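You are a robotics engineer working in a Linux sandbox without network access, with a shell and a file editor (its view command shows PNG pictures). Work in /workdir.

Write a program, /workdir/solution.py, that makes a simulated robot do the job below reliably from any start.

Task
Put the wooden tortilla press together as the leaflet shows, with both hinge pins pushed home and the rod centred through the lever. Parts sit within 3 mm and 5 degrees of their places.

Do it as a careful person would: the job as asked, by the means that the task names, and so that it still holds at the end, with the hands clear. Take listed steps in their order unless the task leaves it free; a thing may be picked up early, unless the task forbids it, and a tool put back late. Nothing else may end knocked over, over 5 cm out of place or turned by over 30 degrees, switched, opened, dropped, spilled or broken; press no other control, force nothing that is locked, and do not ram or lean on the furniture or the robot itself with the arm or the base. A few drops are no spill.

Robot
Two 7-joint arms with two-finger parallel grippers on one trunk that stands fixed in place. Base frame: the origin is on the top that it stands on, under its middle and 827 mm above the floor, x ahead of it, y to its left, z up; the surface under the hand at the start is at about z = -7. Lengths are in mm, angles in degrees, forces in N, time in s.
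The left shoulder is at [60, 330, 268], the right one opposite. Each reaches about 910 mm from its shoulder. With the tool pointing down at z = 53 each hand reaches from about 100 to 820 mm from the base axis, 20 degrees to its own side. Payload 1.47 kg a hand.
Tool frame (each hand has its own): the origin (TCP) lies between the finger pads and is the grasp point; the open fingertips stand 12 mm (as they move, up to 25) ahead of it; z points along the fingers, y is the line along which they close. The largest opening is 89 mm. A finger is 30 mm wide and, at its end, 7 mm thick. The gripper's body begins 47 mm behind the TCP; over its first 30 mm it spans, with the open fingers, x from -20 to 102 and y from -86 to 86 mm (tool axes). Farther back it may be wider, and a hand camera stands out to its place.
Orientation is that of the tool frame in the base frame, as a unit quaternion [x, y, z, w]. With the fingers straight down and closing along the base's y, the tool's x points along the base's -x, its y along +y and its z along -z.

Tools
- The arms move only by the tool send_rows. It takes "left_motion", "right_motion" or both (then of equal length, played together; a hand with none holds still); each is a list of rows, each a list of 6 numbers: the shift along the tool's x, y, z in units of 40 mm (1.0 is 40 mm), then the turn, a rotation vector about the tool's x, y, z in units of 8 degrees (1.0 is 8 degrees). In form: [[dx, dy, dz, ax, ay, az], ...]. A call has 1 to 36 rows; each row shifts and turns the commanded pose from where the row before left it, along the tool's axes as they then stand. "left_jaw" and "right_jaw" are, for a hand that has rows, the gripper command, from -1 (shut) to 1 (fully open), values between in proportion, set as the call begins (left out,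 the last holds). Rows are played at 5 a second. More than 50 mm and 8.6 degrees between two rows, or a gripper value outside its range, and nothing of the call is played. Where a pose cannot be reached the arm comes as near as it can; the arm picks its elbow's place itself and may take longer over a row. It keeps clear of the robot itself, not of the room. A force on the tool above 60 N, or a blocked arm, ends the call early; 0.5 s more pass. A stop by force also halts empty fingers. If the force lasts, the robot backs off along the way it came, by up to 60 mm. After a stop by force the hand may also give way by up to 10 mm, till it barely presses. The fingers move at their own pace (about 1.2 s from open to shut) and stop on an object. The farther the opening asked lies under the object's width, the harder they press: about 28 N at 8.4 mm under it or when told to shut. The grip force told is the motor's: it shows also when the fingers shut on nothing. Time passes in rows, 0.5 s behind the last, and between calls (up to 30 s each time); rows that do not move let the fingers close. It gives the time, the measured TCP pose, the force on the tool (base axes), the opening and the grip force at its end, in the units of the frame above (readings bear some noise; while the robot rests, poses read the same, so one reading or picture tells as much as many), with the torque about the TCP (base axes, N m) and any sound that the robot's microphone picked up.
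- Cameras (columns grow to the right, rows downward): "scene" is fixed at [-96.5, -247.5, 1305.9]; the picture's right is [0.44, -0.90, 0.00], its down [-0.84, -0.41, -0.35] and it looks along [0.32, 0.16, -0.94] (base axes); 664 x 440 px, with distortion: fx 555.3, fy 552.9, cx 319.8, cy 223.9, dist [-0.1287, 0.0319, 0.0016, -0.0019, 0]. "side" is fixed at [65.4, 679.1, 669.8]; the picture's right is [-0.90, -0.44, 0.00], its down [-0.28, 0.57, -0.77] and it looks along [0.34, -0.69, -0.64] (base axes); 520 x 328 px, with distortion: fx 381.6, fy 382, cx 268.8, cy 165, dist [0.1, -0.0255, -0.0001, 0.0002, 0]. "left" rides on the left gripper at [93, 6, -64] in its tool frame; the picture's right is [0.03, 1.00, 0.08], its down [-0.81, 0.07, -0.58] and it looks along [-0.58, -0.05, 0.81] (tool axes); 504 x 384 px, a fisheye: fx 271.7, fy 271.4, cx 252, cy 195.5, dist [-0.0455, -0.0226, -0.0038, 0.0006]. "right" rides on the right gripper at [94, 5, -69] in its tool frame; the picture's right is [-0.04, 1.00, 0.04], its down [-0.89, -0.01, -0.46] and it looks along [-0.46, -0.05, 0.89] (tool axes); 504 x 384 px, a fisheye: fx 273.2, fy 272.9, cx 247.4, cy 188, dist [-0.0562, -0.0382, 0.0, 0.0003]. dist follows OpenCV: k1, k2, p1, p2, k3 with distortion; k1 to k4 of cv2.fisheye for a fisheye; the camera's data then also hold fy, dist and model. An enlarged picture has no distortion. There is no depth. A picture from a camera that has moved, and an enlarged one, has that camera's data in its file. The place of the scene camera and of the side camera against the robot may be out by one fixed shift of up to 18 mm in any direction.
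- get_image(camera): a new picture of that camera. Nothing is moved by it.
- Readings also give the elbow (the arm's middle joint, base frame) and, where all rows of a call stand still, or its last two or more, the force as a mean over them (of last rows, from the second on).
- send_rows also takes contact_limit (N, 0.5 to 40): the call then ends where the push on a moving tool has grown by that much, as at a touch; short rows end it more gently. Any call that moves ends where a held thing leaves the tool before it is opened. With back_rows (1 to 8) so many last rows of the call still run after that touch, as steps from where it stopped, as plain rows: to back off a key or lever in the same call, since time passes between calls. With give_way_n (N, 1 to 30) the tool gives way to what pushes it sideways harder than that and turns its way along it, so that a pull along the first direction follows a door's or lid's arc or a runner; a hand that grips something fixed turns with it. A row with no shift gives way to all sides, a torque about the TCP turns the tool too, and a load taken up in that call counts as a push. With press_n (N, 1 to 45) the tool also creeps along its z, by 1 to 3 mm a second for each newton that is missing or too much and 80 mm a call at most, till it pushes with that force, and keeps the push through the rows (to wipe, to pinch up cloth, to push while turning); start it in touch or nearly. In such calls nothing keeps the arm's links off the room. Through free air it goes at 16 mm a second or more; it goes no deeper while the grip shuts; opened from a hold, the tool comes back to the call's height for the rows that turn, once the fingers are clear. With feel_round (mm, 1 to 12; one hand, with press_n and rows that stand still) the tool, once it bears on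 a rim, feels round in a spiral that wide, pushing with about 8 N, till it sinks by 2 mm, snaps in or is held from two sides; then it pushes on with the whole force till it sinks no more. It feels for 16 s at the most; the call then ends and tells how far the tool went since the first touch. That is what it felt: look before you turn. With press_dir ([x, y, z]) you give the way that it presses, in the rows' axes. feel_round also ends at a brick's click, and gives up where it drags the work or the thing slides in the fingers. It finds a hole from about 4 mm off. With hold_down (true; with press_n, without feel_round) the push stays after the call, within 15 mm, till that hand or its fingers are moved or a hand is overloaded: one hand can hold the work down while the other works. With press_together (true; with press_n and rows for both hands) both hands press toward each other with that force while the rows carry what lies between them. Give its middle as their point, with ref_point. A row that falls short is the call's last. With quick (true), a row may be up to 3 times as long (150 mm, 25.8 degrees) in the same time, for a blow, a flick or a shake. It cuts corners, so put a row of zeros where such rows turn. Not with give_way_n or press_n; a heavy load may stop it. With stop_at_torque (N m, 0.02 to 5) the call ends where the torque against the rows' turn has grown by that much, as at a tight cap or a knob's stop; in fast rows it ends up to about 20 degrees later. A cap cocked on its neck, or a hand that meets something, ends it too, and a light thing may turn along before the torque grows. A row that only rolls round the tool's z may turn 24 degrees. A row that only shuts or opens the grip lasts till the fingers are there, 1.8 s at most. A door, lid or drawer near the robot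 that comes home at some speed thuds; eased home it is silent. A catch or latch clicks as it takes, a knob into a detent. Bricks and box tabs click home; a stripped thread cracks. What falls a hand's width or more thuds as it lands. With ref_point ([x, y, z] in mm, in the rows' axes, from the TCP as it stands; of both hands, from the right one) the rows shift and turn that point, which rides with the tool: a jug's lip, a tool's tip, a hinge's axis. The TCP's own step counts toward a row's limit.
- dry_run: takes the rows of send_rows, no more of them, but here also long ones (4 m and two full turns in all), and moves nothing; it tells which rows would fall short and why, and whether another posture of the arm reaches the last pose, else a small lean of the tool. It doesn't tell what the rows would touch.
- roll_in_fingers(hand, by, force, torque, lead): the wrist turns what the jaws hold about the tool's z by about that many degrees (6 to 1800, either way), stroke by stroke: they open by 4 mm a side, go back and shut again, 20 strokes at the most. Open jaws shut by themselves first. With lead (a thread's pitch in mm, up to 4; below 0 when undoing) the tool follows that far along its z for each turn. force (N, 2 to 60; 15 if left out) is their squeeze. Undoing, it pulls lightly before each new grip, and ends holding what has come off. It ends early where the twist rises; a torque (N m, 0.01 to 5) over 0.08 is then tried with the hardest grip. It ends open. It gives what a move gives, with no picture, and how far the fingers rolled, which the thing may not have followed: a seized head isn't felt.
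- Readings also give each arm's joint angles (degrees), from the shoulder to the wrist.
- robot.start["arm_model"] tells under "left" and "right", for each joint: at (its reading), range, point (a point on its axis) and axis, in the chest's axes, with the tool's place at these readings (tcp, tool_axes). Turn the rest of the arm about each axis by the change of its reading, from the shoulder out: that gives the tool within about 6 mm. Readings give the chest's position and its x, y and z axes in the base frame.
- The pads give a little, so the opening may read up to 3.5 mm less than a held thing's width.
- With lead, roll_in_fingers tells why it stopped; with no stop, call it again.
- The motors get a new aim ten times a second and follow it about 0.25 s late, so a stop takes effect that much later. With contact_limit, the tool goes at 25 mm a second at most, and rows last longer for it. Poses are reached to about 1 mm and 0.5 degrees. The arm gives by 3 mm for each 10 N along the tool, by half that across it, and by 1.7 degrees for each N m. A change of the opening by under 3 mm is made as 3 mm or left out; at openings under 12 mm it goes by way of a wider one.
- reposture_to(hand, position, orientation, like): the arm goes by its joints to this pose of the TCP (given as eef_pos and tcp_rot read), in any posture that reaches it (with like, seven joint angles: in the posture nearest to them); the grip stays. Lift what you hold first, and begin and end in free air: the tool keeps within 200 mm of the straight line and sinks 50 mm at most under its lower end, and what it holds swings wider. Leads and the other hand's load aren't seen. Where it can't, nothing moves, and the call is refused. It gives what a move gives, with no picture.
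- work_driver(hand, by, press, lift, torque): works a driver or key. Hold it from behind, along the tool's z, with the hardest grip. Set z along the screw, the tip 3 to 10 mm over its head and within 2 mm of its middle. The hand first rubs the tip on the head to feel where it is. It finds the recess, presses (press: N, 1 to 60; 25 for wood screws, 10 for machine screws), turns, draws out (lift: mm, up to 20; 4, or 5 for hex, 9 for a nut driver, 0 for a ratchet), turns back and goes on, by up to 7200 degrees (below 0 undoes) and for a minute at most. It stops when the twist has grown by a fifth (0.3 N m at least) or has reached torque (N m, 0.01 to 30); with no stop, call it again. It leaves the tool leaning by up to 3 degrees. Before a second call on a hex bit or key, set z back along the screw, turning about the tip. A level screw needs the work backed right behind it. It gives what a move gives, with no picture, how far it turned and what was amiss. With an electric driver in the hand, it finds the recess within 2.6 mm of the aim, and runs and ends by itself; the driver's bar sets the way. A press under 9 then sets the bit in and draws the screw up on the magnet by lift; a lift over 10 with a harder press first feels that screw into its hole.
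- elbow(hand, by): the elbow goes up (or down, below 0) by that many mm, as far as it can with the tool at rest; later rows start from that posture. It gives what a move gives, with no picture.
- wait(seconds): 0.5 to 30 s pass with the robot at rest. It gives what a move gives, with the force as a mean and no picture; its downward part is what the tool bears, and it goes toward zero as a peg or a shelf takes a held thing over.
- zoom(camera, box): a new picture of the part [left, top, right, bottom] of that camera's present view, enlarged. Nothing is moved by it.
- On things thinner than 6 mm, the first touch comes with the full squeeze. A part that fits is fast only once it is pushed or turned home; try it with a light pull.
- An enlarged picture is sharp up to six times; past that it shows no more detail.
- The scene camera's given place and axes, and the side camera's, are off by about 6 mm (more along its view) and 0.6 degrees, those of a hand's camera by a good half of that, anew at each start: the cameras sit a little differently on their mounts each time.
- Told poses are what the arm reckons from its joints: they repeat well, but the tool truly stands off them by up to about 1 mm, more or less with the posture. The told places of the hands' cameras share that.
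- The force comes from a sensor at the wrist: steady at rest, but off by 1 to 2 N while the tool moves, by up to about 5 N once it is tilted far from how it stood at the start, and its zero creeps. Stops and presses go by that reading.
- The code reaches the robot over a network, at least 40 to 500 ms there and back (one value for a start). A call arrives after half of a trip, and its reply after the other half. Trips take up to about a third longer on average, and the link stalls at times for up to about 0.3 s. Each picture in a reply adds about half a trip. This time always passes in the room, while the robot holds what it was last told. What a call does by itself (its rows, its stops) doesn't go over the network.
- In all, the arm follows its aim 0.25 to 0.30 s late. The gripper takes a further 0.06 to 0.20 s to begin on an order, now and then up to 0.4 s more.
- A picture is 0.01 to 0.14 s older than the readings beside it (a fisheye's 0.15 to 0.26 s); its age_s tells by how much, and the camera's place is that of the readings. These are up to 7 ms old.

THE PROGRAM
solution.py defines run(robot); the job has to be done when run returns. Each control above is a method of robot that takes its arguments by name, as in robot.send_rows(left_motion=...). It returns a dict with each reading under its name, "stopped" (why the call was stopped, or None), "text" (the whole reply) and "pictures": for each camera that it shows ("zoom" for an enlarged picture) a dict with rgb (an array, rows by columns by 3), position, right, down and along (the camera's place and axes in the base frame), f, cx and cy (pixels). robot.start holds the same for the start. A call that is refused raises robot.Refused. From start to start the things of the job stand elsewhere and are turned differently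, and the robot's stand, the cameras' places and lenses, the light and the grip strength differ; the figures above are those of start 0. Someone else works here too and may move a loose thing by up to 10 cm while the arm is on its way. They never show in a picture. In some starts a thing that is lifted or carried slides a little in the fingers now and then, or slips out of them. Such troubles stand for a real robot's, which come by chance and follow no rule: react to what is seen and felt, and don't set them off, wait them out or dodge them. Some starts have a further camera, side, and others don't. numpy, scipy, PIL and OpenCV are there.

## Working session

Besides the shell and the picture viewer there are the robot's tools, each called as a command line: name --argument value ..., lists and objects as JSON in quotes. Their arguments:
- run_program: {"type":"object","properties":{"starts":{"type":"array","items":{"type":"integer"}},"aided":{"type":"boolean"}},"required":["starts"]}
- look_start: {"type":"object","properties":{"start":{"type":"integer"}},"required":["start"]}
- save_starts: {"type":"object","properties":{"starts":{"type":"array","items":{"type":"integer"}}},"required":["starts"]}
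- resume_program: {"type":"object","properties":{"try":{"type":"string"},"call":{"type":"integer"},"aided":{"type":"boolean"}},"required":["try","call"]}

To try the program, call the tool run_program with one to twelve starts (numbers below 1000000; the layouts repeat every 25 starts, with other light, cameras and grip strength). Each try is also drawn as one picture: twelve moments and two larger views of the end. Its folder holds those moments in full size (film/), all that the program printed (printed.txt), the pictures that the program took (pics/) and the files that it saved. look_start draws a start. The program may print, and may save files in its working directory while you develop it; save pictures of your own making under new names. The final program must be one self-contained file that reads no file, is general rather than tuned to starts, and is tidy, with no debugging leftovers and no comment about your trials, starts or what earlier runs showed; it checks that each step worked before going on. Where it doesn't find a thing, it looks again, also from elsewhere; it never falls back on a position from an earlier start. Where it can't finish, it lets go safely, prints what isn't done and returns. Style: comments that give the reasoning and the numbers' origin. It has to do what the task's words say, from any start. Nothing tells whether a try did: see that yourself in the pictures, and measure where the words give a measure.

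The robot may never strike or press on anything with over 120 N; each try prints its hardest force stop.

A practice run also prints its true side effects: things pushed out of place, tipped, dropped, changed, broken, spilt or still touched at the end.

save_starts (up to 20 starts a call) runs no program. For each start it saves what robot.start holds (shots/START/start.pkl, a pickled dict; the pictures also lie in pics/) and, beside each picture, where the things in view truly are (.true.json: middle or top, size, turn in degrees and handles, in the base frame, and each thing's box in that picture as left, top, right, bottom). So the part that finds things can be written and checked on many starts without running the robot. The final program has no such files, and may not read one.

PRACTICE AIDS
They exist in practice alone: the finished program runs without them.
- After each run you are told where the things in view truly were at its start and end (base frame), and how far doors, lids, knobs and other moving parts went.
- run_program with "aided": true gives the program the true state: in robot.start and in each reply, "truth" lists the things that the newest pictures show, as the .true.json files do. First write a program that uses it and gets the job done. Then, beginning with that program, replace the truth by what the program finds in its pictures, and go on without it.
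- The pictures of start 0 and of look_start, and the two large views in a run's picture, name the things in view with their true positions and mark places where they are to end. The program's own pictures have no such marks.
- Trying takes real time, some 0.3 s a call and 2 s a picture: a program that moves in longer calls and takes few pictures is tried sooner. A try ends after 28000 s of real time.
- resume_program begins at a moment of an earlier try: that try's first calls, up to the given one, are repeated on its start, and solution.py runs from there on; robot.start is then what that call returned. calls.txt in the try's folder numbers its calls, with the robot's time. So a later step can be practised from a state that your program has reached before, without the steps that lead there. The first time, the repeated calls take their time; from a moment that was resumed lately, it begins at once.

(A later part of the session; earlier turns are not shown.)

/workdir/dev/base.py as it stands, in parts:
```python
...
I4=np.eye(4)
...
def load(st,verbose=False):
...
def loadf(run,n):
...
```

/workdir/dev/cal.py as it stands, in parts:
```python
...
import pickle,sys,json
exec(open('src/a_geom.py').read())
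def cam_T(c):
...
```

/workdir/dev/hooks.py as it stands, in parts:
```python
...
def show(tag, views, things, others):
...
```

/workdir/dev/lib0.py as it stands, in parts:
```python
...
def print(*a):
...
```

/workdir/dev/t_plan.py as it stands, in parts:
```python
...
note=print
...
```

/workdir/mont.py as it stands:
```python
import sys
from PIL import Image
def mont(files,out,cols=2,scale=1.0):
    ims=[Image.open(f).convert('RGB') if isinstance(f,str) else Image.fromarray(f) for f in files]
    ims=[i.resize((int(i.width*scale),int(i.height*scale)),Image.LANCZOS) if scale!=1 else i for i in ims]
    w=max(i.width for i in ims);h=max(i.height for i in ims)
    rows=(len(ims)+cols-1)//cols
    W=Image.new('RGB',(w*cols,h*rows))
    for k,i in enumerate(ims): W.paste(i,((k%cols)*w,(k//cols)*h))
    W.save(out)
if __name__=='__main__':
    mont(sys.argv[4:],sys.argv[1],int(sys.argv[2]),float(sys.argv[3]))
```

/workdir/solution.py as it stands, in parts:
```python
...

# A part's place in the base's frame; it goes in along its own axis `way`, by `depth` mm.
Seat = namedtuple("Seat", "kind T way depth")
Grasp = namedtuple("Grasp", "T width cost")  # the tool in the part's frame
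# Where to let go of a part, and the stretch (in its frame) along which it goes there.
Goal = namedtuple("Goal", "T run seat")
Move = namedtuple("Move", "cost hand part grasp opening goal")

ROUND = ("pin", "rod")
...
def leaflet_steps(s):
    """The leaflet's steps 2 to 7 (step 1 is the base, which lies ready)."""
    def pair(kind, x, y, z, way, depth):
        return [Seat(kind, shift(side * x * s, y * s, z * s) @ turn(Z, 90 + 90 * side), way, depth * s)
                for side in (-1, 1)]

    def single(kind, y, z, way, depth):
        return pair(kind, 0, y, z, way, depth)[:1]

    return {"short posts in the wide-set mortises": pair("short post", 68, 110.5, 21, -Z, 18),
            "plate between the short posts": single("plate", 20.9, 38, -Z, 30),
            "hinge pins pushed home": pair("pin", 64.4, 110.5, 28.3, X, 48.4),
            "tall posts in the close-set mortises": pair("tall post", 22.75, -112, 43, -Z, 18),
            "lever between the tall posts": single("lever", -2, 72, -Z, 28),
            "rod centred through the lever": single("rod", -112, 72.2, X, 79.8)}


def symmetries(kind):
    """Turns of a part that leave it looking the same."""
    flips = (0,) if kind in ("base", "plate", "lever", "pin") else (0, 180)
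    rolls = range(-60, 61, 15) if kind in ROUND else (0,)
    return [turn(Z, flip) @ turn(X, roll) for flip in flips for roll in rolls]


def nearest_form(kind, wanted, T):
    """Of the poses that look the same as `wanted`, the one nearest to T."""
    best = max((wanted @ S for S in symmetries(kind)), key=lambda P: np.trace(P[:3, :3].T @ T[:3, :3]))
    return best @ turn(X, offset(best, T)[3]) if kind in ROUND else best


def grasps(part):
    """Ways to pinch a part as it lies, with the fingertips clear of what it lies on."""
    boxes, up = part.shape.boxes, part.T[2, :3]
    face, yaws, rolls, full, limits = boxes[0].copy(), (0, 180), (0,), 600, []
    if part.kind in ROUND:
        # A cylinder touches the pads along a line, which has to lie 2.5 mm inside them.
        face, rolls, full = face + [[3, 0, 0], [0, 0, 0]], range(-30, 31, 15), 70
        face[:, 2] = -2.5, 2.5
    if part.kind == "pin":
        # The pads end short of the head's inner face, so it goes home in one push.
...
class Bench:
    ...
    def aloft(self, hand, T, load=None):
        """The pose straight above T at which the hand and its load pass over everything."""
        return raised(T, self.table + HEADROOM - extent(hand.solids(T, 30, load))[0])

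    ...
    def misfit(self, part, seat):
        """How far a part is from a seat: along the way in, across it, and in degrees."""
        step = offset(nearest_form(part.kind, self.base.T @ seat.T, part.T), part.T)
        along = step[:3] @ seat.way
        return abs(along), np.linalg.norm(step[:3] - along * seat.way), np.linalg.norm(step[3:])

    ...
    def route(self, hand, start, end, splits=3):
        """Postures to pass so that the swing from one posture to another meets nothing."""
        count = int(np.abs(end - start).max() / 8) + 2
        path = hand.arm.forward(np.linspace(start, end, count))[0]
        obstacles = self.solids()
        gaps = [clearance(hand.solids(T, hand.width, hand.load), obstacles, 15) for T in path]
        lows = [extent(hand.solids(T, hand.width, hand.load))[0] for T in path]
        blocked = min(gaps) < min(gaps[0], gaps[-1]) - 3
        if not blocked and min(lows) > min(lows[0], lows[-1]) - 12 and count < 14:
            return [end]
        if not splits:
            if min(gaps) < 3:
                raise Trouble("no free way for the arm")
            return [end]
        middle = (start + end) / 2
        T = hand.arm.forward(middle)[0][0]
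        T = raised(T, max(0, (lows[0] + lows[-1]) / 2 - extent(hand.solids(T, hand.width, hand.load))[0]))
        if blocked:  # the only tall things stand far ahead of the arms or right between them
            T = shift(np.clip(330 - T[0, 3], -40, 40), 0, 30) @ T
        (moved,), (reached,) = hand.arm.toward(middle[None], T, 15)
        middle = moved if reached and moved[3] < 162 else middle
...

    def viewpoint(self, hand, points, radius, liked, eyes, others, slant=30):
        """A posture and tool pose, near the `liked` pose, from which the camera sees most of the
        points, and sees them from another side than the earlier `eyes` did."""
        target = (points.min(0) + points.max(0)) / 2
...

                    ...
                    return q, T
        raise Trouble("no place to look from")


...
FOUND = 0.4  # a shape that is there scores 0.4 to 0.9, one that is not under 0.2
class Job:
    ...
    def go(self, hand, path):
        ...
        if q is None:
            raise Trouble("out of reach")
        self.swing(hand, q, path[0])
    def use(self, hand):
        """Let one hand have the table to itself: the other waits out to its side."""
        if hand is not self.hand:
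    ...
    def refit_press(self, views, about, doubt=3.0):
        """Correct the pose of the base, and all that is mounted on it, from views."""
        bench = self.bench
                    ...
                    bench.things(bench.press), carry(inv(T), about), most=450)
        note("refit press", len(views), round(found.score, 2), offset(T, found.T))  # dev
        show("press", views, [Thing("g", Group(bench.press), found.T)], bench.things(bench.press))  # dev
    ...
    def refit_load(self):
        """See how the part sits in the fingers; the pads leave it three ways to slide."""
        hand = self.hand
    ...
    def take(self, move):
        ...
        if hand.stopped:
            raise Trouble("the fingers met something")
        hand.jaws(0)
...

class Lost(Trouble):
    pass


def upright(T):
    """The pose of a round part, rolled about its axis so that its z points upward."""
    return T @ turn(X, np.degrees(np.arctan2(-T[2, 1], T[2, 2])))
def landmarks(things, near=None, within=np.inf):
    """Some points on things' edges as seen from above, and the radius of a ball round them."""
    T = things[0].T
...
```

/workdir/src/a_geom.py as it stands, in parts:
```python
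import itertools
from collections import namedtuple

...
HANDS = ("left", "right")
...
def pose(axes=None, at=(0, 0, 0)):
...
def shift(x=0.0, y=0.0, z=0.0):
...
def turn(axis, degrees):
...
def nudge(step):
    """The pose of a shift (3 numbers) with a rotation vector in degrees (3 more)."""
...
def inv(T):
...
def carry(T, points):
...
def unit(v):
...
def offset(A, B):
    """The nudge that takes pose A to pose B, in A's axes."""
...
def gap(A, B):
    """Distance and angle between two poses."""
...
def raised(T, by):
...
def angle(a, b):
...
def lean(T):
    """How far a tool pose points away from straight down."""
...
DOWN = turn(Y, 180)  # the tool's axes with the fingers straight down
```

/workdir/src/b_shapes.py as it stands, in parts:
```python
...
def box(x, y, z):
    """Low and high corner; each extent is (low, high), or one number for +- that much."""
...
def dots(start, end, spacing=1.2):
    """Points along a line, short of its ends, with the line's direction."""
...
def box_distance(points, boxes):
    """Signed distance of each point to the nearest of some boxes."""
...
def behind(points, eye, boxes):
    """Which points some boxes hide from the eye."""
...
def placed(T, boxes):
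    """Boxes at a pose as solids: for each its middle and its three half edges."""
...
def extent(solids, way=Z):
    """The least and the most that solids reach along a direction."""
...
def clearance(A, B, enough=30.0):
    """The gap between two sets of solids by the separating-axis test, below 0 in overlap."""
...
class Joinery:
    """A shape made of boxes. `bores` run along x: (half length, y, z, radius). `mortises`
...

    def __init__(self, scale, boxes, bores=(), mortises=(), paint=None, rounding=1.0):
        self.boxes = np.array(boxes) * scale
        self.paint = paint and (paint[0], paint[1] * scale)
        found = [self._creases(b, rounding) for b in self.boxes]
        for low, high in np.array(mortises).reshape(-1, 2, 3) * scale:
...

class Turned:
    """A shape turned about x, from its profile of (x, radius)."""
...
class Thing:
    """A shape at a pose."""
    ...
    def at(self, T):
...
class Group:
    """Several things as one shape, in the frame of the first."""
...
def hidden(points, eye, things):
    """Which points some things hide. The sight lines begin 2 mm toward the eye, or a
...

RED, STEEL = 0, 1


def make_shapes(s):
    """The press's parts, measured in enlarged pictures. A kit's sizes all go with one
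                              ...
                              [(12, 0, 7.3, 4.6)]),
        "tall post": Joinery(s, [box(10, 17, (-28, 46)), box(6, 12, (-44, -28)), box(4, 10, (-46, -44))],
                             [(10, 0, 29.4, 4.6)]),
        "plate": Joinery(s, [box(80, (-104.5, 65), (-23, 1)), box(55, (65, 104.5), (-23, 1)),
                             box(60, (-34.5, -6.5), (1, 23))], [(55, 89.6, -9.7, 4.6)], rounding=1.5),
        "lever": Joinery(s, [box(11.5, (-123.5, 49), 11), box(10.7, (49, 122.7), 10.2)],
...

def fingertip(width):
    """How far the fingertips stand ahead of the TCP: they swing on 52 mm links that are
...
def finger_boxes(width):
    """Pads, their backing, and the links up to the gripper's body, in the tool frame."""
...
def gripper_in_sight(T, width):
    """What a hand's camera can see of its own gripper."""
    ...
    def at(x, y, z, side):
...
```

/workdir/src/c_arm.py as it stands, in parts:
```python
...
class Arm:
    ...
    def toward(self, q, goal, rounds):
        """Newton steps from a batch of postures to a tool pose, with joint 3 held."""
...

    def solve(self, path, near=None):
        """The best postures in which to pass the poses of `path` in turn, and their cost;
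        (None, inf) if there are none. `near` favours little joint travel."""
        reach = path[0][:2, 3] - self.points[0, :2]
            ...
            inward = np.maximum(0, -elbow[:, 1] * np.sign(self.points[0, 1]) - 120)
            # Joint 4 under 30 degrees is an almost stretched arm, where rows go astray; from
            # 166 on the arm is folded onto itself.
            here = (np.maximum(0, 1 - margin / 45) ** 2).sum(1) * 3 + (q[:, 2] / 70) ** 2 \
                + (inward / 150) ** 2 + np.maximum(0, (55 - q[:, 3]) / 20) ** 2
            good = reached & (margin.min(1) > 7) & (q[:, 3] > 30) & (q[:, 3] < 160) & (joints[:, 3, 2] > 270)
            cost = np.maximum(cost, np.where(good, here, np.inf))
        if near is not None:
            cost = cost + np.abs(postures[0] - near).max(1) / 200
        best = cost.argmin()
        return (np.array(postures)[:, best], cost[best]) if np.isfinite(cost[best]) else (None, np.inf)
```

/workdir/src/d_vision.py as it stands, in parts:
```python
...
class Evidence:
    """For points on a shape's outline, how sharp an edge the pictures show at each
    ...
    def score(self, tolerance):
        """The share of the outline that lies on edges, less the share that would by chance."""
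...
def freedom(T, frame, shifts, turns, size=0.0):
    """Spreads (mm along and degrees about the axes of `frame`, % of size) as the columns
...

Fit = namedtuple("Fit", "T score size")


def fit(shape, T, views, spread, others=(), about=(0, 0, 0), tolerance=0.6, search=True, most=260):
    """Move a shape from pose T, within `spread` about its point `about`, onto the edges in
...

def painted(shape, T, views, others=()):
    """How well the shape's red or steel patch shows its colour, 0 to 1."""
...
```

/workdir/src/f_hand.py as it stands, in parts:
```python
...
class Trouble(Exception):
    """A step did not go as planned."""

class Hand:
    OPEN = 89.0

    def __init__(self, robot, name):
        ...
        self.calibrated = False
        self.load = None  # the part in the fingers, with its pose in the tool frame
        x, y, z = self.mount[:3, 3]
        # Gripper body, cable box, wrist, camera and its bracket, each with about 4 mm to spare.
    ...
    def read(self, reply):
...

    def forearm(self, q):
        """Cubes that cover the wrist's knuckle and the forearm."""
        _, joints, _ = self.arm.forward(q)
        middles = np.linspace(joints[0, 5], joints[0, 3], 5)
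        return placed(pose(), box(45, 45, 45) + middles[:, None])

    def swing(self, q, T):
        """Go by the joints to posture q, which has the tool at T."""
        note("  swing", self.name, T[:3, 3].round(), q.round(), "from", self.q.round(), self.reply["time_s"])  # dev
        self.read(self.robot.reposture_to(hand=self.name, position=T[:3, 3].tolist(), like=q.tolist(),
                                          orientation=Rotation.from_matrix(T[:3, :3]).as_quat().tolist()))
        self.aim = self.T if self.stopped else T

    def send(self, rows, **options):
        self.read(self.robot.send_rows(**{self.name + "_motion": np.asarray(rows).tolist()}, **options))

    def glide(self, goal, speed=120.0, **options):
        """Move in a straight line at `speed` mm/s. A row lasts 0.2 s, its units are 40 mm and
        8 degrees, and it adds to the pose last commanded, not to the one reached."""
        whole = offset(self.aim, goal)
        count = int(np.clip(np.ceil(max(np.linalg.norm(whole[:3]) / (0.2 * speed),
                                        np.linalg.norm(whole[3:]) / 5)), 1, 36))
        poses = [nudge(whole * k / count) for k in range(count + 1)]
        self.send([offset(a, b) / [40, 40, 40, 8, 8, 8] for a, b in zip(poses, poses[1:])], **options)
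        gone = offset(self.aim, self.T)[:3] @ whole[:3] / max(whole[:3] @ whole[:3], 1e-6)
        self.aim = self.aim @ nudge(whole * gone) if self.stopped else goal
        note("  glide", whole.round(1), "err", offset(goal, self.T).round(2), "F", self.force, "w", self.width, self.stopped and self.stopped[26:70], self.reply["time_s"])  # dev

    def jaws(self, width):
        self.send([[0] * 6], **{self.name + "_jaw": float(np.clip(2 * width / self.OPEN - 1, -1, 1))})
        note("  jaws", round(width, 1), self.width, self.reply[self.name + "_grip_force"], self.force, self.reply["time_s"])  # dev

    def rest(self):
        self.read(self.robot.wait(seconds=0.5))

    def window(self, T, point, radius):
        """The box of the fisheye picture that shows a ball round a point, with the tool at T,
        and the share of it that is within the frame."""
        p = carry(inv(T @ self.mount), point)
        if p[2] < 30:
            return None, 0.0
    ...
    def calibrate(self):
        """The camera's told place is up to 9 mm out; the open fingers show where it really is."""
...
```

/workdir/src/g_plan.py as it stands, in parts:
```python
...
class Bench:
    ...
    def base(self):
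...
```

```bash
cd /workdir && cat runs/019_start7/log.txt runs/020_start10/log.txt | grep -v -e swing -e ^chest -e elbow -e joint\ an | sed 's/  */ /g' | cut -c1-480; python mont.py v/t.png 4 0.7 runs/019_start7/p{0,1}.jpg
```

```text
 6 jaws 0 0.0 17.8 [-0.5 0.1 0.3] 238.2
 15 glide [ 0. -37.6 103.4 0. 0. 0. ] err [ 0.38 0.35 0.44 -0.04 0.11 0.02] F [0. 0.1 0.4] w 0.0 None 243.7
 23 press [-1.3 0.7 30.1] [ 0.08 -3.53 8.18 -1.09 0.09 0.13]
 26 glide [ 0. -3. 2. 0. 0. 0.] err [-0.18 -0.1 -0.2 0. -0. -0.16] F [ 0.2 -0.3 0.3] w 17.2 None 248.4
 56 [54.03 -1.01 -2.75 -0.37 -8.26 0.66] [ 0.1 -2.1 0.8] 258.1 tool's z of: [230.0, -130.0]
the right tool went since the first touch: [7.0, 50.6, 4.9]
stopped in row 30 (right hand): it sank and bears again, or is held from two sides; the commanded pose is now the measured one
right joints allow a turn about the tool's z of: [220.0, -130.0]
the right tool went since the first touch: [5.5, 1.6, 6.3]
 118 jaws 30 29.9 0.2 [ 0.2 -0.5 0.4] 278.6
 125 unpress [0.3 0.5 0.7] [444.6 39.9 88.2]
 128 glide [ -0.5 10.3 -28.2 0. 0. 0. ] err [ 0.59 -0.08 -0.36 -0.13 0.11 0.02] F [0. 0.3 0.2] w 0.0 None 282.4
 128 [445.2 40.1 118.5]
 11 [400. 100. 200.] -> [100. 250. 200.] right hand would fall short: row 21, 22, 23, 24, 25, 26, 27, 28, 29, 30 (row 21: the arm would meet the other arm; short by 8.0 mm and 0.0 degrees; no clear posture reaches the last pose from here)
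 11 [400. 100. 200.] -> [100. 100. 200.] every row is in reach
 12 [400. 100. 200.] -> [100. 0. 200.] every row is in reach
 12 [400. 100. 200.] -> [100. 250. 50.] right hand would fall short: row 22, 23, 24, 25, 26, 27, 28, 29, 30 (row 22: the arm would meet the other arm; short by 9.0 mm and 0.0 degrees; no clear posture reaches the last pose from here)
 13 [400. 100. 200.] -> [ 100. -200. 50.] right hand would fall short: row 29, 30 (row 29: joint 2, 4 at its end (1 is at the shoulder); short by 17.0 mm and 0.0 degrees; no clear posture reaches the last pose from here; it does with the tool turned by [-15.0, 0.0, 0.0] degrees about the base axes)
 19 [400. 100. 200.] -> [100. 250. 200.] right hand would fall short: row 21, 22, 23, 24, 25, 26, 27, 28, 29, 30 (row 21: the arm would meet the other arm; short by 8.0 mm and 0.0 degrees; no clear posture reaches the last pose from here)
 20 [400. 100. 200.] -> [100. 100. 200.] every row is in reach
 20 [400. 100. 200.] -> [100. 0. 200.] every row is in reach
 20 [400. 100. 200.] -> [100. 250. 50.] right hand would fall short: row 22, 23, 24, 25, 26, 27, 28, 29, 30 (row 22: the arm would meet the other arm; short by 5.0 mm and 0.0 degrees; no clear posture reaches the last pose from here)
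 21 [400. 100. 200.] -> [ 100. -200. 50.] right hand would fall short: row 29, 30 (row 29: joint 2, 4 at its end (1 is at the shoulder); short by 17.0 mm and 0.0 degrees; no clear posture reaches the last pose from here; it does with the tool turned by [-15.0, 0.0, 0.0] degrees about the base axes)
 40 [ 400. -300. 200.] -> [400. 0. 200.] right hand would fall short: row 23, 24, 25, 26, 27, 28, 29, 30 (row 23: the arm would meet the other arm; short by 9.0 mm and 0.0 degrees; no clear posture reaches the last pose from here; it does with the tool turned by [0.0, 30.0, 0.0] degrees about the base axes)
 45 [ 400. -300. 200.] -> [400. 0. 200.] right hand would fall short: row 23, 24, 25, 26, 27, 28, 29, 30 (row 23: the arm would meet the other arm; short by 9.0 mm and 0.0 degrees; no clear posture reaches the last pose from here; it does with the tool turned by [0.0, 30.0, 0.0] degrees about the base axes)
```

```bash
cd /workdir
python - <<'E'
s=open('src/b_shapes.py').read()
a=s.index('        found = [self._creases(b, rounding)');b=s.index('class Turned')
s=s[:a]+'''        creases = np.vstack([self._creases(b, rounding) for b in self.boxes])
        found = [creases[:, :6]]
        for low, high in np.array(mortises).reshape(-1, 2, 3) * scale:
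            corners = [low, (high[0], *low[1:]), high, (low[0], *high[1:])]
            found += [dots(corners[i - 1], corners[i], 0.6) for i in range(4)]
        phi = np.radians(np.arange(0, 360, 10))
        for half, y, z, radius in np.array(bores).reshape(-1, 4) * scale:
            for x in (-half, half):
                found.append(np.c_[0 * phi + x, y + radius * np.cos(phi), z + radius * np.sin(phi),
                                   0 * phi, -np.sin(phi), np.cos(phi)])
        self.lines = np.vstack(found)
        self.bulges = np.pad(creases[:, 6:], ((0, len(self.lines) - len(creases)), (0, 0)))
        self.cores = self.boxes + (0.29 * rounding + 0.02) * np.array([[1], [-1]])
        self.rounding = rounding

    def _creases(self, corners, rounding):
        """A box's edges, less the stretches where it merges with another: round a real
        crease one or three of the four quadrants are wood. The crown of a rounded edge lies
        0.29 radii inside both faces; the last columns lead from its centre to that crown."""
        found = []
        for axis, first, second in itertools.product(range(3), (0, 1), (0, 1)):
            u, v = (axis + 1) % 3, (axis + 2) % 3
            ends, outward = corners.copy(), np.zeros(3)
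            ends[:, u], ends[:, v] = corners[first, u], corners[second, v]
            outward[[u, v]] = 2 * first - 1, 2 * second - 1
            line = dots(*ends)
            filled = sum(box_distance(line[:, :3] + a * np.eye(3)[u] + b * np.eye(3)[v], self.boxes) < 0
                         for a in (-0.1, 0.1) for b in (-0.1, 0.1))
            outward = np.outer(filled == 1, rounding * outward)
            found.append(np.c_[line[:, :3] - 0.29 * outward, line[:, 3:], 0.71 * outward][filled % 2 == 1])
        return np.vstack(found)

    def outline(self, eye):
        """Rows of point and direction for the edges seen from the eye. Against the
        background a rounded edge shows where the sight line grazes it."""
        seen = ~behind(self.lines[:, :3], eye, self.cores)
        lines, bulges = self.lines[seen], self.bulges[seen]
        normals = unit(np.cross(eye - lines[:, :3], lines[:, 3:]))
        out = (normals * bulges).sum(1, keepdims=True)
        lines[:, :3] += (np.abs(out) > 0.6 * self.rounding) * (np.sign(out) * self.rounding * normals - bulges)
        return lines


'''+s[b:]
open('src/b_shapes.py','w').write(s)
E
cat > dev/t_round.py <<'E'
exec(open('/workdir/dev/base.py').read())
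import re
res={}
J0=Joinery.__init__
data=[]
for run in ('015_start7','015_start0','015_start10','014_start0','014_start10'):
    st=int(run.split('start')[1]);tr=json.load(open(f'/workdir/shots/{st}/pics/000_scene.true.json'))['things']
    for f in sorted(glob.glob(f'/workdir/runs/{run}/f*.pkl')):
        D=pickle.load(open(f,'rb'))
        if D['tag']=='refit' and len(D['views'])==3: data.append((run,int(f[-7:-4]),tr))
for r in (0.01,0.6,1.0,1.5,2):
    Joinery.__init__=lambda self,*a,rounding=1,**k:J0(self,*a,rounding=r,**k)
    for run,n,tr in data:
        V,th,ot,s=loadf(run,n);p=th[0]
        c=min((np.array(t['centre']) for t in tr),key=lambda c:np.linalg.norm(c-p.T[:3,3]))
        if p.kind=='pin' and r!=1 or np.linalg.norm(c-p.T[:3,3])>5: continue
        T=p.T.copy();T[:3,3]=c
        f=fit(p.shape,T,V,freedom(T,I4,(1,1,1.5),(.1,.1,1),3),ot,search=False);f=fit(p.shape,f.T,V,freedom(T,I4,(1,1,1.5),(.1,.1,1),3),ot,search=False,tolerance=.4)
        print(r,run,n,p.kind,f.T[:3,3]-c,round(f.score,2),round(f.size,4))
E
python dev/t_round.py
```

```text
0.01 015_start7 2 short post [ 0.89  1.22 -0.3 ] 0.89 0.9916
0.01 015_start7 11 short post [0.13 0.91 0.19] 0.88 0.9919
0.01 015_start7 20 plate [ 0.56  1.16 -0.47] 0.51 0.9991
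0.01 015_start0 2 short post [-0.32 -0.08 -0.37] 0.86 0.9987
0.01 015_start10 2 short post [-1.43 -0.3  -0.27] 0.85 0.9867
0.01 015_start10 11 short post [-0.81 -0.13  0.17] 0.65 0.9781
0.01 014_start0 2 short post [-0.13 -0.5   0.34] 0.84 0.9933
0.01 014_start0 13 short post [ 0.25  0.12 -0.64] 0.82 0.9873
0.01 014_start0 23 plate [-0.69 -0.37 -0.94] 0.6 0.9974
0.01 014_start10 2 short post [-1.32 -0.11 -0.34] 0.81 0.9851
0.01 014_start10 12 short post [-0.74 -0.36 -0.28] 0.65 0.9796
0.6 015_start7 2 short post [ 0.96  1.22 -0.08] 0.9 0.9977
0.6 015_start7 11 short post [0.16 0.93 0.27] 0.9 0.9979
0.6 015_start7 20 plate [ 0.56  1.21 -0.19] 0.52 0.9998
0.6 015_start0 2 short post [-0.26 -0.11 -0.36] 0.89 1.0025
0.6 015_start10 2 short post [-1.36 -0.33 -0.45] 0.91 0.9909
0.6 015_start10 11 short post [-0.89 -0.17  0.14] 0.77 0.9856
0.6 014_start0 2 short post [-0.06 -0.54  0.36] 0.88 0.9974
0.6 014_start0 13 short post [ 0.24  0.11 -0.69] 0.84 0.994
0.6 014_start0 23 plate [-0.76 -0.34 -0.73] 0.63 0.9986
0.6 014_start10 2 short post [-1.22 -0.17 -0.56] 0.86 0.9891
0.6 014_start10 12 short post [-0.75 -0.43 -0.38] 0.81 0.9865
1.0 015_start7 2 short post [ 0.95  1.24 -0.09] 0.89 1.0024
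1.0 015_start7 11 short post [0.17 0.94 0.26] 0.9 1.0026
1.0 015_start7 20 plate [0.59 1.23 0.01] 0.53 1.0002
1.0 015_start7 34 pin [0.32 1.08 0.5 ] 0.71 1.0024
1.0 015_start0 2 short post [-0.23 -0.13 -0.34] 0.88 1.0056
1.0 015_start10 2 short post [-1.34 -0.35 -0.45] 0.92 0.9945
1.0 015_start10 11 short post [-0.89 -0.19  0.2 ] 0.8 0.9899
1.0 014_start0 2 short post [-0.03 -0.56  0.38] 0.87 1.0009
1.0 014_start0 13 short post [ 0.22  0.12 -0.66] 0.82 0.9991
1.0 014_start0 23 plate [-0.81 -0.35 -0.58] 0.62 0.999
1.0 014_start0 32 pin [ 0.5  -0.55  0.51] 0.78 0.9985
1.0 014_start10 2 short post [-1.21 -0.17 -0.43] 0.9 0.9921
1.0 014_start10 12 short post [-0.66 -0.43 -0.28] 0.81 0.993
1.5 015_start7 2 short post [ 0.94  1.26 -0.1 ] 0.83 1.0081
1.5 015_start7 11 short post [0.17 0.96 0.23] 0.85 1.0089
1.5 015_start7 20 plate [0.63 1.25 0.26] 0.55 1.0007
1.5 015_start0 2 short post [-0.19 -0.15 -0.25] 0.84 1.0093
1.5 015_start10 2 short post [-1.38 -0.34 -0.46] 0.91 0.9996
1.5 015_start10 11 short post [-0.88 -0.22  0.22] 0.84 0.9943
1.5 014_start0 2 short post [-0.   -0.57  0.39] 0.84 1.0061
1.5 014_start0 13 short post [ 0.24  0.26 -0.61] 0.76 1.0063
1.5 014_start0 23 plate [-0.87 -0.4  -0.44] 0.6 1.0
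1.5 014_start10 2 short post [-1.27 -0.17 -0.42] 0.93 0.9975
1.5 014_start10 12 short post [-0.65 -0.45 -0.3 ] 0.8 0.9994
2 015_start7 2 short post [ 0.84  1.35 -0.16] 0.65 1.0133
2 015_start7 11 short post [0.14 1.   0.19] 0.78 1.0154
2 015_start7 20 plate [0.63 1.27 0.53] 0.57 1.0009
2 015_start0 2 short post [-0.15 -0.17 -0.25] 0.77 1.0128
2 015_start10 2 short post [-1.34 -0.36 -0.41] 0.83 1.004
2 015_start10 11 short post [-0.87 -0.27  0.15] 0.83 0.9984
2 014_start0 2 short post [-0.03 -0.51  0.25] 0.8 1.013
2 014_start0 13 short post [ 0.22  0.23 -0.6 ] 0.74 1.0108
2 014_start0 23 plate [-0.92 -0.42 -0.28] 0.57 1.0011
2 014_start10 2 short post [-1.25 -0.18 -0.34] 0.82 1.0027
2 014_start10 12 short post [-0.67 -0.47 -0.36] 0.81 1.0043
```

```bash
cd /workdir && python - <<'E'
import re
def sub(f,*pairs):
    s=open(f).read()
    for a,b in pairs:
        assert s.count(a)==1,(f,a,s.count(a))
        s=s.replace(a,b)
    open(f,'w').write(s)
open('sub.py','w').write('''def sub(f,*pairs):
    f='/workdir/'+f;s=open(f).read()
    for a,b in pairs:
        assert s.count(a)==1,(f,a,s.count(a))
        s=s.replace(a,b)
    open(f,'w').write(s)
def between(f,a,b,new):
    f='/workdir/'+f;s=open(f).read();i=s.index(a);j=s.index(b,i+1) if b else len(s)
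    open(f,'w').write(s[:i]+new+s[j:])
''')
sub('src/b_shapes.py',
 ('''    def __init__(self, scale, boxes, bores=(), mortises=(), paint=None, rounding=1.0):''','''    ROUNDING = 1.0  # radius of the wood's edges

    def __init__(self, scale, boxes, bores=(), mortises=(), paint=None):'''),
 ('self._creases(b, rounding)','self._creases(b)'),('(0.29 * rounding + 0.02)','(0.29 * self.ROUNDING + 0.02)'),
 ('        self.rounding = rounding\n',''),('def _creases(self, corners, rounding)','def _creases(self, corners)'),
 ('rounding * outward)','self.ROUNDING * outward)'),('0.6 * self.rounding','0.6 * self.ROUNDING'),('* self.rounding *','* self.ROUNDING *'),(', rounding=1.5',''))
sub('src/c_arm.py',
 ('''        """The best postures in which to pass the poses of `path` in turn, and their cost;
        (None, inf) if there are none. `near` favours little joint travel."""''','''        """The series of postures that pass the poses of `path` in turn, each with its cost,
        the best first. `near` favours little joint travel."""'''),
 ('''        best = cost.argmin()
        return (np.array(postures)[:, best], cost[best]) if np.isfinite(cost[best]) else (None, np.inf)''',
  '''        return [(np.array(postures)[:, i], cost[i]) for i in cost.argsort() if np.isfinite(cost[i])]'''),
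 ('''            cost = np.maximum(cost, np.where(good, here, np.inf))
''','''            cost = np.maximum(cost, np.where(good, here, np.inf))
            alive = np.isfinite(cost)
            if not alive.any():
                return []
            q, cost, postures = q[alive], cost[alive], [p[alive] for p in postures]
'''),
 (' for i in cost.argsort() if np.isfinite(cost[i])]',' for i in cost.argsort()]'))
E
python - <<'E'
import sys;sys.path.insert(0,'/workdir');from sub import *
sub('src/f_hand.py',
 ('''class Hand:
''','''class Lost(Trouble):
    """Something is not where it was thought to be."""


class Hand:
'''),
 ('''        self.load = None  # the part in the fingers, with its pose in the tool frame
''','''        self.load, self.load_width = None, 0.0  # the part in the fingers, posed in the tool frame
        self.refused = []  # postures that the robot would not take
        self.siding = shift(100, np.sign(self.shoulder[1]) * 740, 250) @ turn(Z, 180) @ DOWN
        self.parked = self.arm.solve([self.siding])[0][0][0]
'''))
between('src/f_hand.py','    def forearm(self, q):','    def window(','''    def forearm(self, q):
        """Cubes that cover the wrist's knuckle and the forearm."""
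        _, joints, _ = self.arm.forward(q)
        middles = np.linspace(joints[0, 5], joints[0, 3], 5)
        return placed(pose(), box(45, 45, 45) + middles[:, None])

    def bulk(self, postures):
        """The room that the arm takes in some postures: balls (middle and radius) round its links
        with their motor housings, sized by where the robot stops itself, and the gripper's solids."""
        tools, joints, _ = self.arm.forward(postures)
        balls = [np.c_[np.linspace(start, end, 5), [radius] * 5] for T, joint in zip(tools, joints)
                 for start, end, radius in ((joint[1], joint[3], 110), (joint[3], joint[5], 78),
                                            (*carry(T, [(0, 0, -330), (0, 0, -250)]), 78),
                                            (*carry(T, [(0, 0, -250), (0, 0, -100)]), 60))]
        return np.vstack(balls), np.concatenate([self.solids(T, 30) for T in tools])

    def obey(self, reply, may_stop=False):
        """Take in a call's reply, and raise what was not meant to happen."""
        self.read(reply)
        if self.stopped:
            self.aim = self.T
        if self.load and self.width < self.load_width - 4:
            self.load = None
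            raise Lost("a part slipped out of the fingers")
        if self.stopped and not may_stop:
            raise Lost(self.stopped)

    def swing(self, q, T):
        """Go by the joints to posture q, which has the tool at T."""
        note("  swing", self.name, T[:3, 3].round(), q.round(), "from", self.q.round(), self.reply["time_s"])  # dev
        try:
            reply = self.robot.reposture_to(hand=self.name, position=T[:3, 3].tolist(), like=q.tolist(),
                                            orientation=Rotation.from_matrix(T[:3, :3]).as_quat().tolist())
        except self.robot.Refused as refusal:
            self.refused.append(q)
            raise Trouble(str(refusal)) from None
        self.aim = T
        self.obey(reply)

    def send(self, rows, width=None, **options):
        jaw = {} if width is None else {self.name + "_jaw": float(np.clip(2 * width / self.OPEN - 1, -1, 1))}
        self.obey(self.robot.send_rows(**{self.name + "_motion": np.asarray(rows).tolist()}, **jaw, **options),
                  may_stop=bool(options))

    def glide(self, goal, speed=120.0, **options):
        """Move in a straight line at `speed` mm/s. A row lasts 0.2 s, its units are 40 mm and
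        8 degrees, and it adds to the pose last commanded, not to the one reached."""
        start, whole = self.aim, offset(self.aim, goal)
        count = int(np.clip(np.ceil(max(np.linalg.norm(whole[:3]) / (0.2 * speed),
                                        np.linalg.norm(whole[3:]) / 5)), 1, 36))
        poses = [nudge(whole * k / count) for k in range(count + 1)]
        self.aim = goal
        self.send([offset(a, b) / [40, 40, 40, 8, 8, 8] for a, b in zip(poses, poses[1:])], **options)
        if self.stopped:
            gone = offset(start, self.T)[:3] @ whole[:3] / max(whole[:3] @ whole[:3], 1e-6)
            self.aim = start @ nudge(whole * np.r_[[gone] * 3, [np.clip(gone, 0, 1)] * 3])
        note("  glide", self.name[0], whole.round(1), "err", offset(goal, self.T).round(2), "F", self.force, "w", self.width, self.stopped and self.stopped[26:70], self.reply["time_s"])  # dev

    def drive(self, goal, most):
        """Push on to a pose with at most about `most` N; gives by how much it fell short. The
        arm yields up to 0.5 mm a newton, so the aim is led ahead, and taken back at the end."""
        way, idle = unit(goal[:3, 3] - self.aim[:3, 3]), self.force
        self.glide(goal, 8, contact_limit=most)
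        for _ in range(10):
            short = (goal[:3, 3] - self.T[:3, 3]) @ way
            if self.stopped or short < 0.5 or (idle - self.force) @ way > most:
                break
            self.glide(pose(at=min(short, 2) * way) @ self.aim, 10)
        self.glide(pose(at=-short * way) @ goal, 25)
        return short

    def press(self, way, force, rows, **options):
        """Let the robot press along a direction of the base frame."""
        self.send(np.zeros((rows, 6)), press_n=force, press_dir=(way @ self.T[:3, :3]).tolist(), **options)
        note("  press", self.name[0], force, options, offset(self.aim, self.T).round(1), "F", self.force, self.stopped and self.stopped[26:90], self.reply["time_s"])  # dev
        self.aim = self.T

    def jaws(self, width):
        self.send(np.zeros((1, 6)), width)
        note("  jaws", round(width, 1), self.width, self.reply[self.name + "_grip_force"], self.force, self.reply["time_s"])  # dev

    def rest(self):
        self.obey(self.robot.wait(seconds=0.5))

''')
sub('src/d_vision.py',('''def painted(''','''def fit_firmly(shape, T, views, tight, loose, *args, **options):
    """A fit within a tight spread, unless a loose one is clearly better: given room that it
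    doesn't need, a shape may settle on the wrong one of two close edges."""
    first = fit(shape, T, views, tight, *args, **options)
    second = fit(shape, T, views, loose, *args, **options)
    return second if second.score > first.score + 0.07 else first


def painted('''))
E
cat > src/g_plan.py <<'E'


# ---------------------------------------------------------------------------
# Where parts belong, and how to hold them
# ---------------------------------------------------------------------------

class Seat:
    """A part's place in the base's frame; it goes in along its own axis `way`, by `depth` mm."""

    def __init__(self, kind, T, way, depth):
        self.kind, self.T, self.way, self.depth = kind, T, way, depth


Grasp = namedtuple("Grasp", "T width cost")  # the tool in the part's frame; width 0 is a push
Goal = namedtuple("Goal", "T run seat")  # where a part is left, and its last stretch in its own frame
Move = namedtuple("Move", "cost hand part grasp opening goal")

STEEPEST = 62  # leaning more, the cable box would touch the table
HEADROOM = 135  # the finished press stands 114 mm above the table


def leaflet_steps(s):
    """The leaflet's steps 2 to 7 (step 1 is the base, which lies ready)."""
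    def pair(kind, x, y, z, way, depth):
        return [Seat(kind, shift(side * x * s, y * s, z * s) @ turn(Z, 90 + 90 * side), way, depth * s)
                for side in (-1, 1)]

    def single(kind, y, z, way, depth):
        return pair(kind, 0, y, z, way, depth)[:1]

    return {"short posts in the wide-set mortises": pair("short post", 68, 110.5, 21, -Z, 18),
            "plate between the short posts": single("plate", 20.9, 38, -Z, 30),
            "hinge pins pushed home": pair("pin", 64.4, 110.5, 28.3, X, 48.4),
            "tall posts in the close-set mortises": pair("tall post", 22.75, -112, 43, -Z, 18),
            "lever between the tall posts": single("lever", -2, 72, -Z, 28),
            "rod centred through the lever": single("rod", -112, 72.2, X, 79.8)}


def symmetries(kind):
    """Turns of a part that leave it looking the same."""
    flips = (0,) if kind in ("base", "plate", "lever", "pin") else (0, 180)
    rolls = range(-60, 61, 15) if kind in ROUND else (0,)
    return [turn(Z, flip) @ turn(X, roll) for flip in flips for roll in rolls]


def nearest_form(kind, wanted, T):
    """Of the poses that look the same as `wanted`, the one nearest to T."""
    best = max((wanted @ S for S in symmetries(kind)), key=lambda P: np.trace(P[:3, :3].T @ T[:3, :3]))
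    return best @ turn(X, offset(best, T)[3]) if kind in ROUND else best


def reach(shape, way):
    """How far a shape reaches from its origin along one of its own directions."""
    return extent(placed(pose(), shape.boxes), way)[1]


def grasps(part):
    """Ways to pinch a part as it lies, with the fingertips clear of what it lies on."""
    boxes, up = part.shape.boxes, part.T[2, :3]
    face, yaws, rolls, full, limits = boxes[0].copy(), (0, 180), (0,), 600, []
    if part.kind in ROUND:
        # A cylinder touches the pads along a line, which has to lie 2.5 mm inside them.
        face, rolls, full = face + [[3, 0, 0], [0, 0, 0]], range(-30, 31, 15), 70
        face[:, 2] = -2.5, 2.5
    if part.kind == "pin":
        # The pads end short of the head's inner face, so it goes home in one push.
        spots, limits = [(face[1, 0] - 12, 0, 3)], [(-X, 1.5 - face[1, 0])]
    elif part.kind == "rod":
        # Off the middle, so that more of it goes in, but between its cradles.
        spots = [(side * 7, 0, 4) for side in (-1, 1)]
    elif part.kind == "plate":
        face = boxes[2]
        spots, limits = [face.mean(0)], [(Z, face[0, 2] + 2.5)]
    elif part.kind == "lever":
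        spots, yaws, limits = [(0, y, 0) for y in (0, -25, 25)], (90, 270), [(Z, face[0, 2] + 2.5)]
    else:
        heights = np.arange(face[1, 2] - 12, face[0, 2] + 15, -22)
        spots, yaws, limits = [(0, 0, z) for z in heights], (0, 90, 180, 270), [(Z, face[0, 2] + 4)]
    floor = -reach(part.shape, -up)
    for spot, yaw, roll, pitch in itertools.product(np.array(spots), yaws, rolls, range(-180, 180, 15)):
        G = turn(X, roll) @ turn(Z, yaw) @ DOWN @ turn(Y, pitch)
        if lean(part.T @ G) > STEEPEST:
            continue
        across = 0 if yaw % 180 else 1
        width = face[1, across] - face[0, across]
        x, y, z = G[:3, :3].T
        tip = spot + 11 * z
        for normal, least in 3 * ([(up, floor + min(2.5, 0.12 * width))] + limits):
            short = least - (tip @ normal - 15.3 * abs(x @ normal) - (width / 2 + 12) * abs(y @ normal))
            way = unit(normal - (normal @ y) * y)
            tip = tip + way * max(short, 0) / max(way @ normal, 0.1)
        G[:3, 3] = tip - fingertip(width) * z
        touching = np.stack(np.meshgrid(*(np.linspace(*face[:, i], 1 if i == across else 40) for i in range(3))), -1)
        on_pad = (np.abs((touching - tip) @ x) < 15) & (np.abs((touching - tip) @ z + 19.5) < 19.5)
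        share = on_pad.mean() * np.diff(face, axis=0).prod() / width / full
        if share > 0.3:
            yield Grasp(G, width, 2 * max(0, 1 - share) + np.linalg.norm(np.abs(spot) - np.abs(spots[0])) / 100)


def pushes(part, way):
    """Ways to set the side of the shut fingers, 7 mm above their tips, behind a round part."""
    for yaw, roll, pitch in itertools.product((0, 180), range(-30, 31, 15), range(-30, 31, 15)):
        G = turn(X, roll) @ turn(Z, yaw) @ DOWN @ turn(Y, pitch)
        G[:3, 3] = -way * (reach(part.shape, -way) + 15.3 / np.cos(np.radians(pitch))) - (fingertip(0) - 7) * G[:3, 2]
        yield Grasp(G, 0, (pitch / 25) ** 2)


def way_in(goal):
    """A part's poses from the start of its run to where it is left."""
    return [goal.T @ pose(at=-share * goal.run) for share in (1, 0.5, 0)]


# ---------------------------------------------------------------------------
# Free space: postures, routes and viewpoints
# ---------------------------------------------------------------------------

def between_arms(first, second):
    """What is left between two arms' bulks beyond the margin; the grippers' is 20 mm."""
    balls = np.linalg.norm(first[0][:, None, :3] - second[0][:, :3], axis=2) - first[0][:, 3:] - second[0][:, 3]
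    return min(balls.min(), clearance(first[1], second[1], 35) - 20)


class Bench:
    """What is known of the table and the things on it, and the room that they leave."""

    def __init__(self, hands):
        self.hands = hands
        self.table, self.scale, self.shapes = 0.0, 1.0, make_shapes(1.0)
        self.fixed, self.press, self.loose = [], [], []  # press: the base, then what is mounted
        # The robot's own mast and the round columns of its arms.
        self.trunk = placed(pose(), np.array([box(32, 32, (0, 900)), box(62, 62, (0, 40))] + [
            box(x, y, (0, 330)) + (*hand.shoulder[:2], 0) for hand in hands for x, y in ((66, 40), (40, 66))]))
        self.parked = {self.other(hand): hand.bulk(hand.parked) for hand in hands}

    @property
    def base(self):
        return self.press[0]

    def other(self, hand):
        return self.hands[hand is self.hands[0]]

    def things(self, without=()):
        return [t for t in self.fixed + self.press + self.loose if t not in without]

    def solids(self, without=()):
        table = placed(shift(z=self.table), np.array([box((-100, 1100), 500, (-40, 0))]))
        return np.concatenate([table, self.trunk] + [t.solids() for t in self.things(without)])

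    def put_press(self, T):
        change = T @ inv(self.base.T)
        for thing in self.press:
            thing.T = change @ thing.T

    def misfit(self, part, seat):
        """How far a part is from a seat: along the way in, across it, and in degrees."""
        step = offset(nearest_form(part.kind, self.base.T @ seat.T, part.T), part.T)
        along = step[:3] @ seat.way
        return np.array([abs(along), np.linalg.norm(step[:3] - along * seat.way), np.linalg.norm(step[3:])])

    def engaged(self, part, seat):
        return part.kind == seat.kind and (self.misfit(part, seat) < (seat.depth - 4, 5, 10)).all()

    def aloft(self, hand, T, load=None):
        """The pose straight above T at which the hand and its load pass over everything."""
        return raised(T, self.table + HEADROOM - extent(hand.solids(T, 30, load))[0])

    def postures(self, hand, path, obstacles):
        """The best postures for a path of tool poses that leave the arm room, and their cost."""
        for postures, cost in hand.arm.solve(path, hand.q):
            if all(np.abs(postures[0] - q)[:6].max() > 8 for q in hand.refused) \
                    and min(clearance(hand.forearm(q), obstacles) for q in postures) > 3 \
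                    and between_arms(hand.bulk(postures), self.parked[hand]) > 0:
                yield postures, cost

    def posture(self, hand, path, obstacles):
        return next(self.postures(hand, path, obstacles), (None, np.inf))

    def route(self, hand, start, end):
        """Postures to pass so that the swing from one posture to another meets nothing."""
        obstacles, other = self.solids(), self.other(hand).bulk(self.other(hand).q)

        def solids(q):
            return hand.solids(hand.arm.forward(q)[0][0], hand.width, hand.load)

        def leeway(q):
            return min(clearance(np.r_[solids(q), hand.forearm(q)], obstacles, 15), between_arms(hand.bulk(q), other) + 10)

        def legs(first, last, splits):
            path = np.linspace(first, last, int(np.abs(last - first).max() / 8) + 3)
            gaps, lows = [leeway(q) for q in path], [extent(solids(q))[0] for q in path]
            blocked = min(gaps) < min(gaps[0], gaps[-1], 12) - 3
            # The robot takes a long swing or one that sags only in parts.
            if not splits or not blocked and min(lows) > min(lows[0], lows[-1]) - 12 and len(path) < 15:
                if min(gaps) < min(3, leeway(start) - 1):
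                    raise Trouble("no free way for the arm")
                return [last]
            middle = (first + last) / 2
            T = raised(hand.arm.forward(middle)[0][0], max(0, (lows[0] + lows[-1]) / 2 - extent(solids(middle))[0]))
            asides = [(0, 0, 40), (-60, 0, 20), (60, 0, 20), (0, -60, 20), (0, 60, 20)] if blocked else [(0, 0, 0)]
            tried = [hand.arm.toward(middle[None], pose(at=aside) @ T, 15) for aside in asides]
            middle = max([q for (q,), (reached,) in tried if reached and hand.arm.allows(q)] + [middle], key=leeway)
            return legs(first, middle, splits - 1) + legs(middle, last, splits - 1)

        return legs(start, end, 3)

    def viewpoint(self, hand, points, radius, liked, eyes, others):
        """A posture and tool pose, near the `liked` pose, from which the camera sees most of the
        points, and sees them from another side than the earlier `eyes` did."""
        target = (points.min(0) + points.max(0)) / 2
        heading = np.degrees(np.arctan2(-liked[0, 1], liked[1, 1]))
        stances = [liked] + [turn(Z, heading + yaw) @ DOWN @ tilt for yaw in (0, -45, 45, -90, 90, 180)
                             for tilt in (pose(), turn(Y, 20), turn(X, 20), turn(X, -20))]
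        options = [liked]
        for stance, u, v in itertools.product(stances, (-0.35, 0, 0.35), (-0.45, -0.15, 0.15)):
            T = self.aloft(hand, stance, hand.load)
            camera = T @ hand.mount
            ray = camera[:3, :3] @ unit(np.array([u, v, 1]))
            if ray[2] < -0.5:
                distance = max((target[2] - camera[2, 3]) / ray[2], radius / 0.55)
                options.append(pose(at=target - distance * ray - camera[:3, 3]) @ T)

        def merit(T):
            eye = (T @ hand.mount)[:3, 3]
            near = [gripper_in_sight(T, hand.width)] + ([hand.load.at(T @ hand.load.T)] if hand.load else [])
            seen = (1 - hidden(points, eye, near + others).mean()) * hand.window(T, target, radius)[1]
            apart = min([35] + [angle(eye - target, e - target) for e in eyes]) / 35
            distance, twist = gap(liked, T)
            return seen * (1 + 2 * apart) - (max(0, angle(eye - target, Z) - 30) / 25) ** 2 - distance / 1500 - twist / 250

        obstacles = self.solids()
        for T in sorted(options, key=merit, reverse=True):
            if clearance(hand.solids(T, hand.width, hand.load), obstacles, 16) > 15:
                postures, cost = self.posture(hand, [T], obstacles)
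                if cost < 4:
                    return postures[0], T
        raise Trouble("no place to look from")


# ---------------------------------------------------------------------------
# Choosing the next move
# ---------------------------------------------------------------------------

class Planner:
    """Finds the next move toward some empty seats, for the bench as it now is. Costs add up
    from a weak hold, a leaning tool, little room and strained joints; a plain move costs about 1.
    `whim` scatters them, so that a move that failed is not just repeated."""

    DEAREST = 14

    def __init__(self, bench, seats, whim=0.0):
        self.bench, self.seats, self.whim = bench, seats, whim
        self.random = np.random.default_rng(round(100 * whim))
        self.visits, self.braces = {}, {}

    def room(self, hand, path, width, obstacles):
        """The cost of the squeeze along a path near things, and how wide the fingers may open."""
        best = np.inf, None
        for spare, cost in ((16, 0), (8, 0.5)) if width else ((0, 0),):
            solids = np.concatenate([hand.solids(T, w) for T in path for w in (width, width + spare)])
            if cost < best[0] and clearance(solids, obstacles, 1) > 0.3:
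                solids[:, 0, 2] += 7  # so that the top below the fingertips does not count
                beside = clearance(solids, obstacles, 8)
                if beside > 1.2:
                    best = min(best, (cost + (8 - beside) ** 2 / 40, width + spare))
        return best

    def visit(self, hand, part, grasp, path, without):
        """For coming down onto a path of a part's poses: the cost, the opening and the postures."""
        path = [T @ grasp.T for T in path]
        key = hand, round(grasp.width), len(without), (np.round(path, 2) + 0.0).tobytes()
        if key not in self.visits:
            obstacles = self.bench.solids(without)
            cost, opening = self.room(hand, path, grasp.width, obstacles)
            postures, strain = (None, 0) if opening is None else self.bench.posture(
                hand, [self.bench.aloft(hand, path[0], part.at(inv(grasp.T)))] + path, obstacles)
            self.visits[key] = cost + strain, opening, postures
        return self.visits[key]

    def stances(self, hand, seat, side):
        """Where a hand's shut fingers can press the work down against a push toward the base's
        `side`: for a pin on the far post, which leaves the plate free to line up; for the rod on the plate."""
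        bench = self.bench
        spots = [(68, 110.5, 45)] if seat.kind == "pin" else [(55, -58, 39), (55, 45, 39)]
        leans = [pose()] + [turn(Z, bearing) @ turn(Y, side * by) @ turn(Z, -bearing)
                            for by in (20, 35) for bearing in (0, -50, 50, -100, 100)]
        obstacles, found = bench.solids(), []
        for (rank, spot), tilt, yaw in itertools.product(enumerate(spots), leans, range(0, 360, 90)):
            T = bench.base.T @ pose(at=np.multiply(spot, (side, 1, 1)) * bench.scale) @ tilt @ turn(Z, yaw) @ DOWN
            lowest = np.clip(-20 * T[2, :2], -1, 1) * (13, 7)  # the corner of the tips that touches
            T = T @ shift(*-lowest, -fingertip(0))
            if clearance(hand.solids(raised(T, 9), 0), obstacles, 7) > 6:
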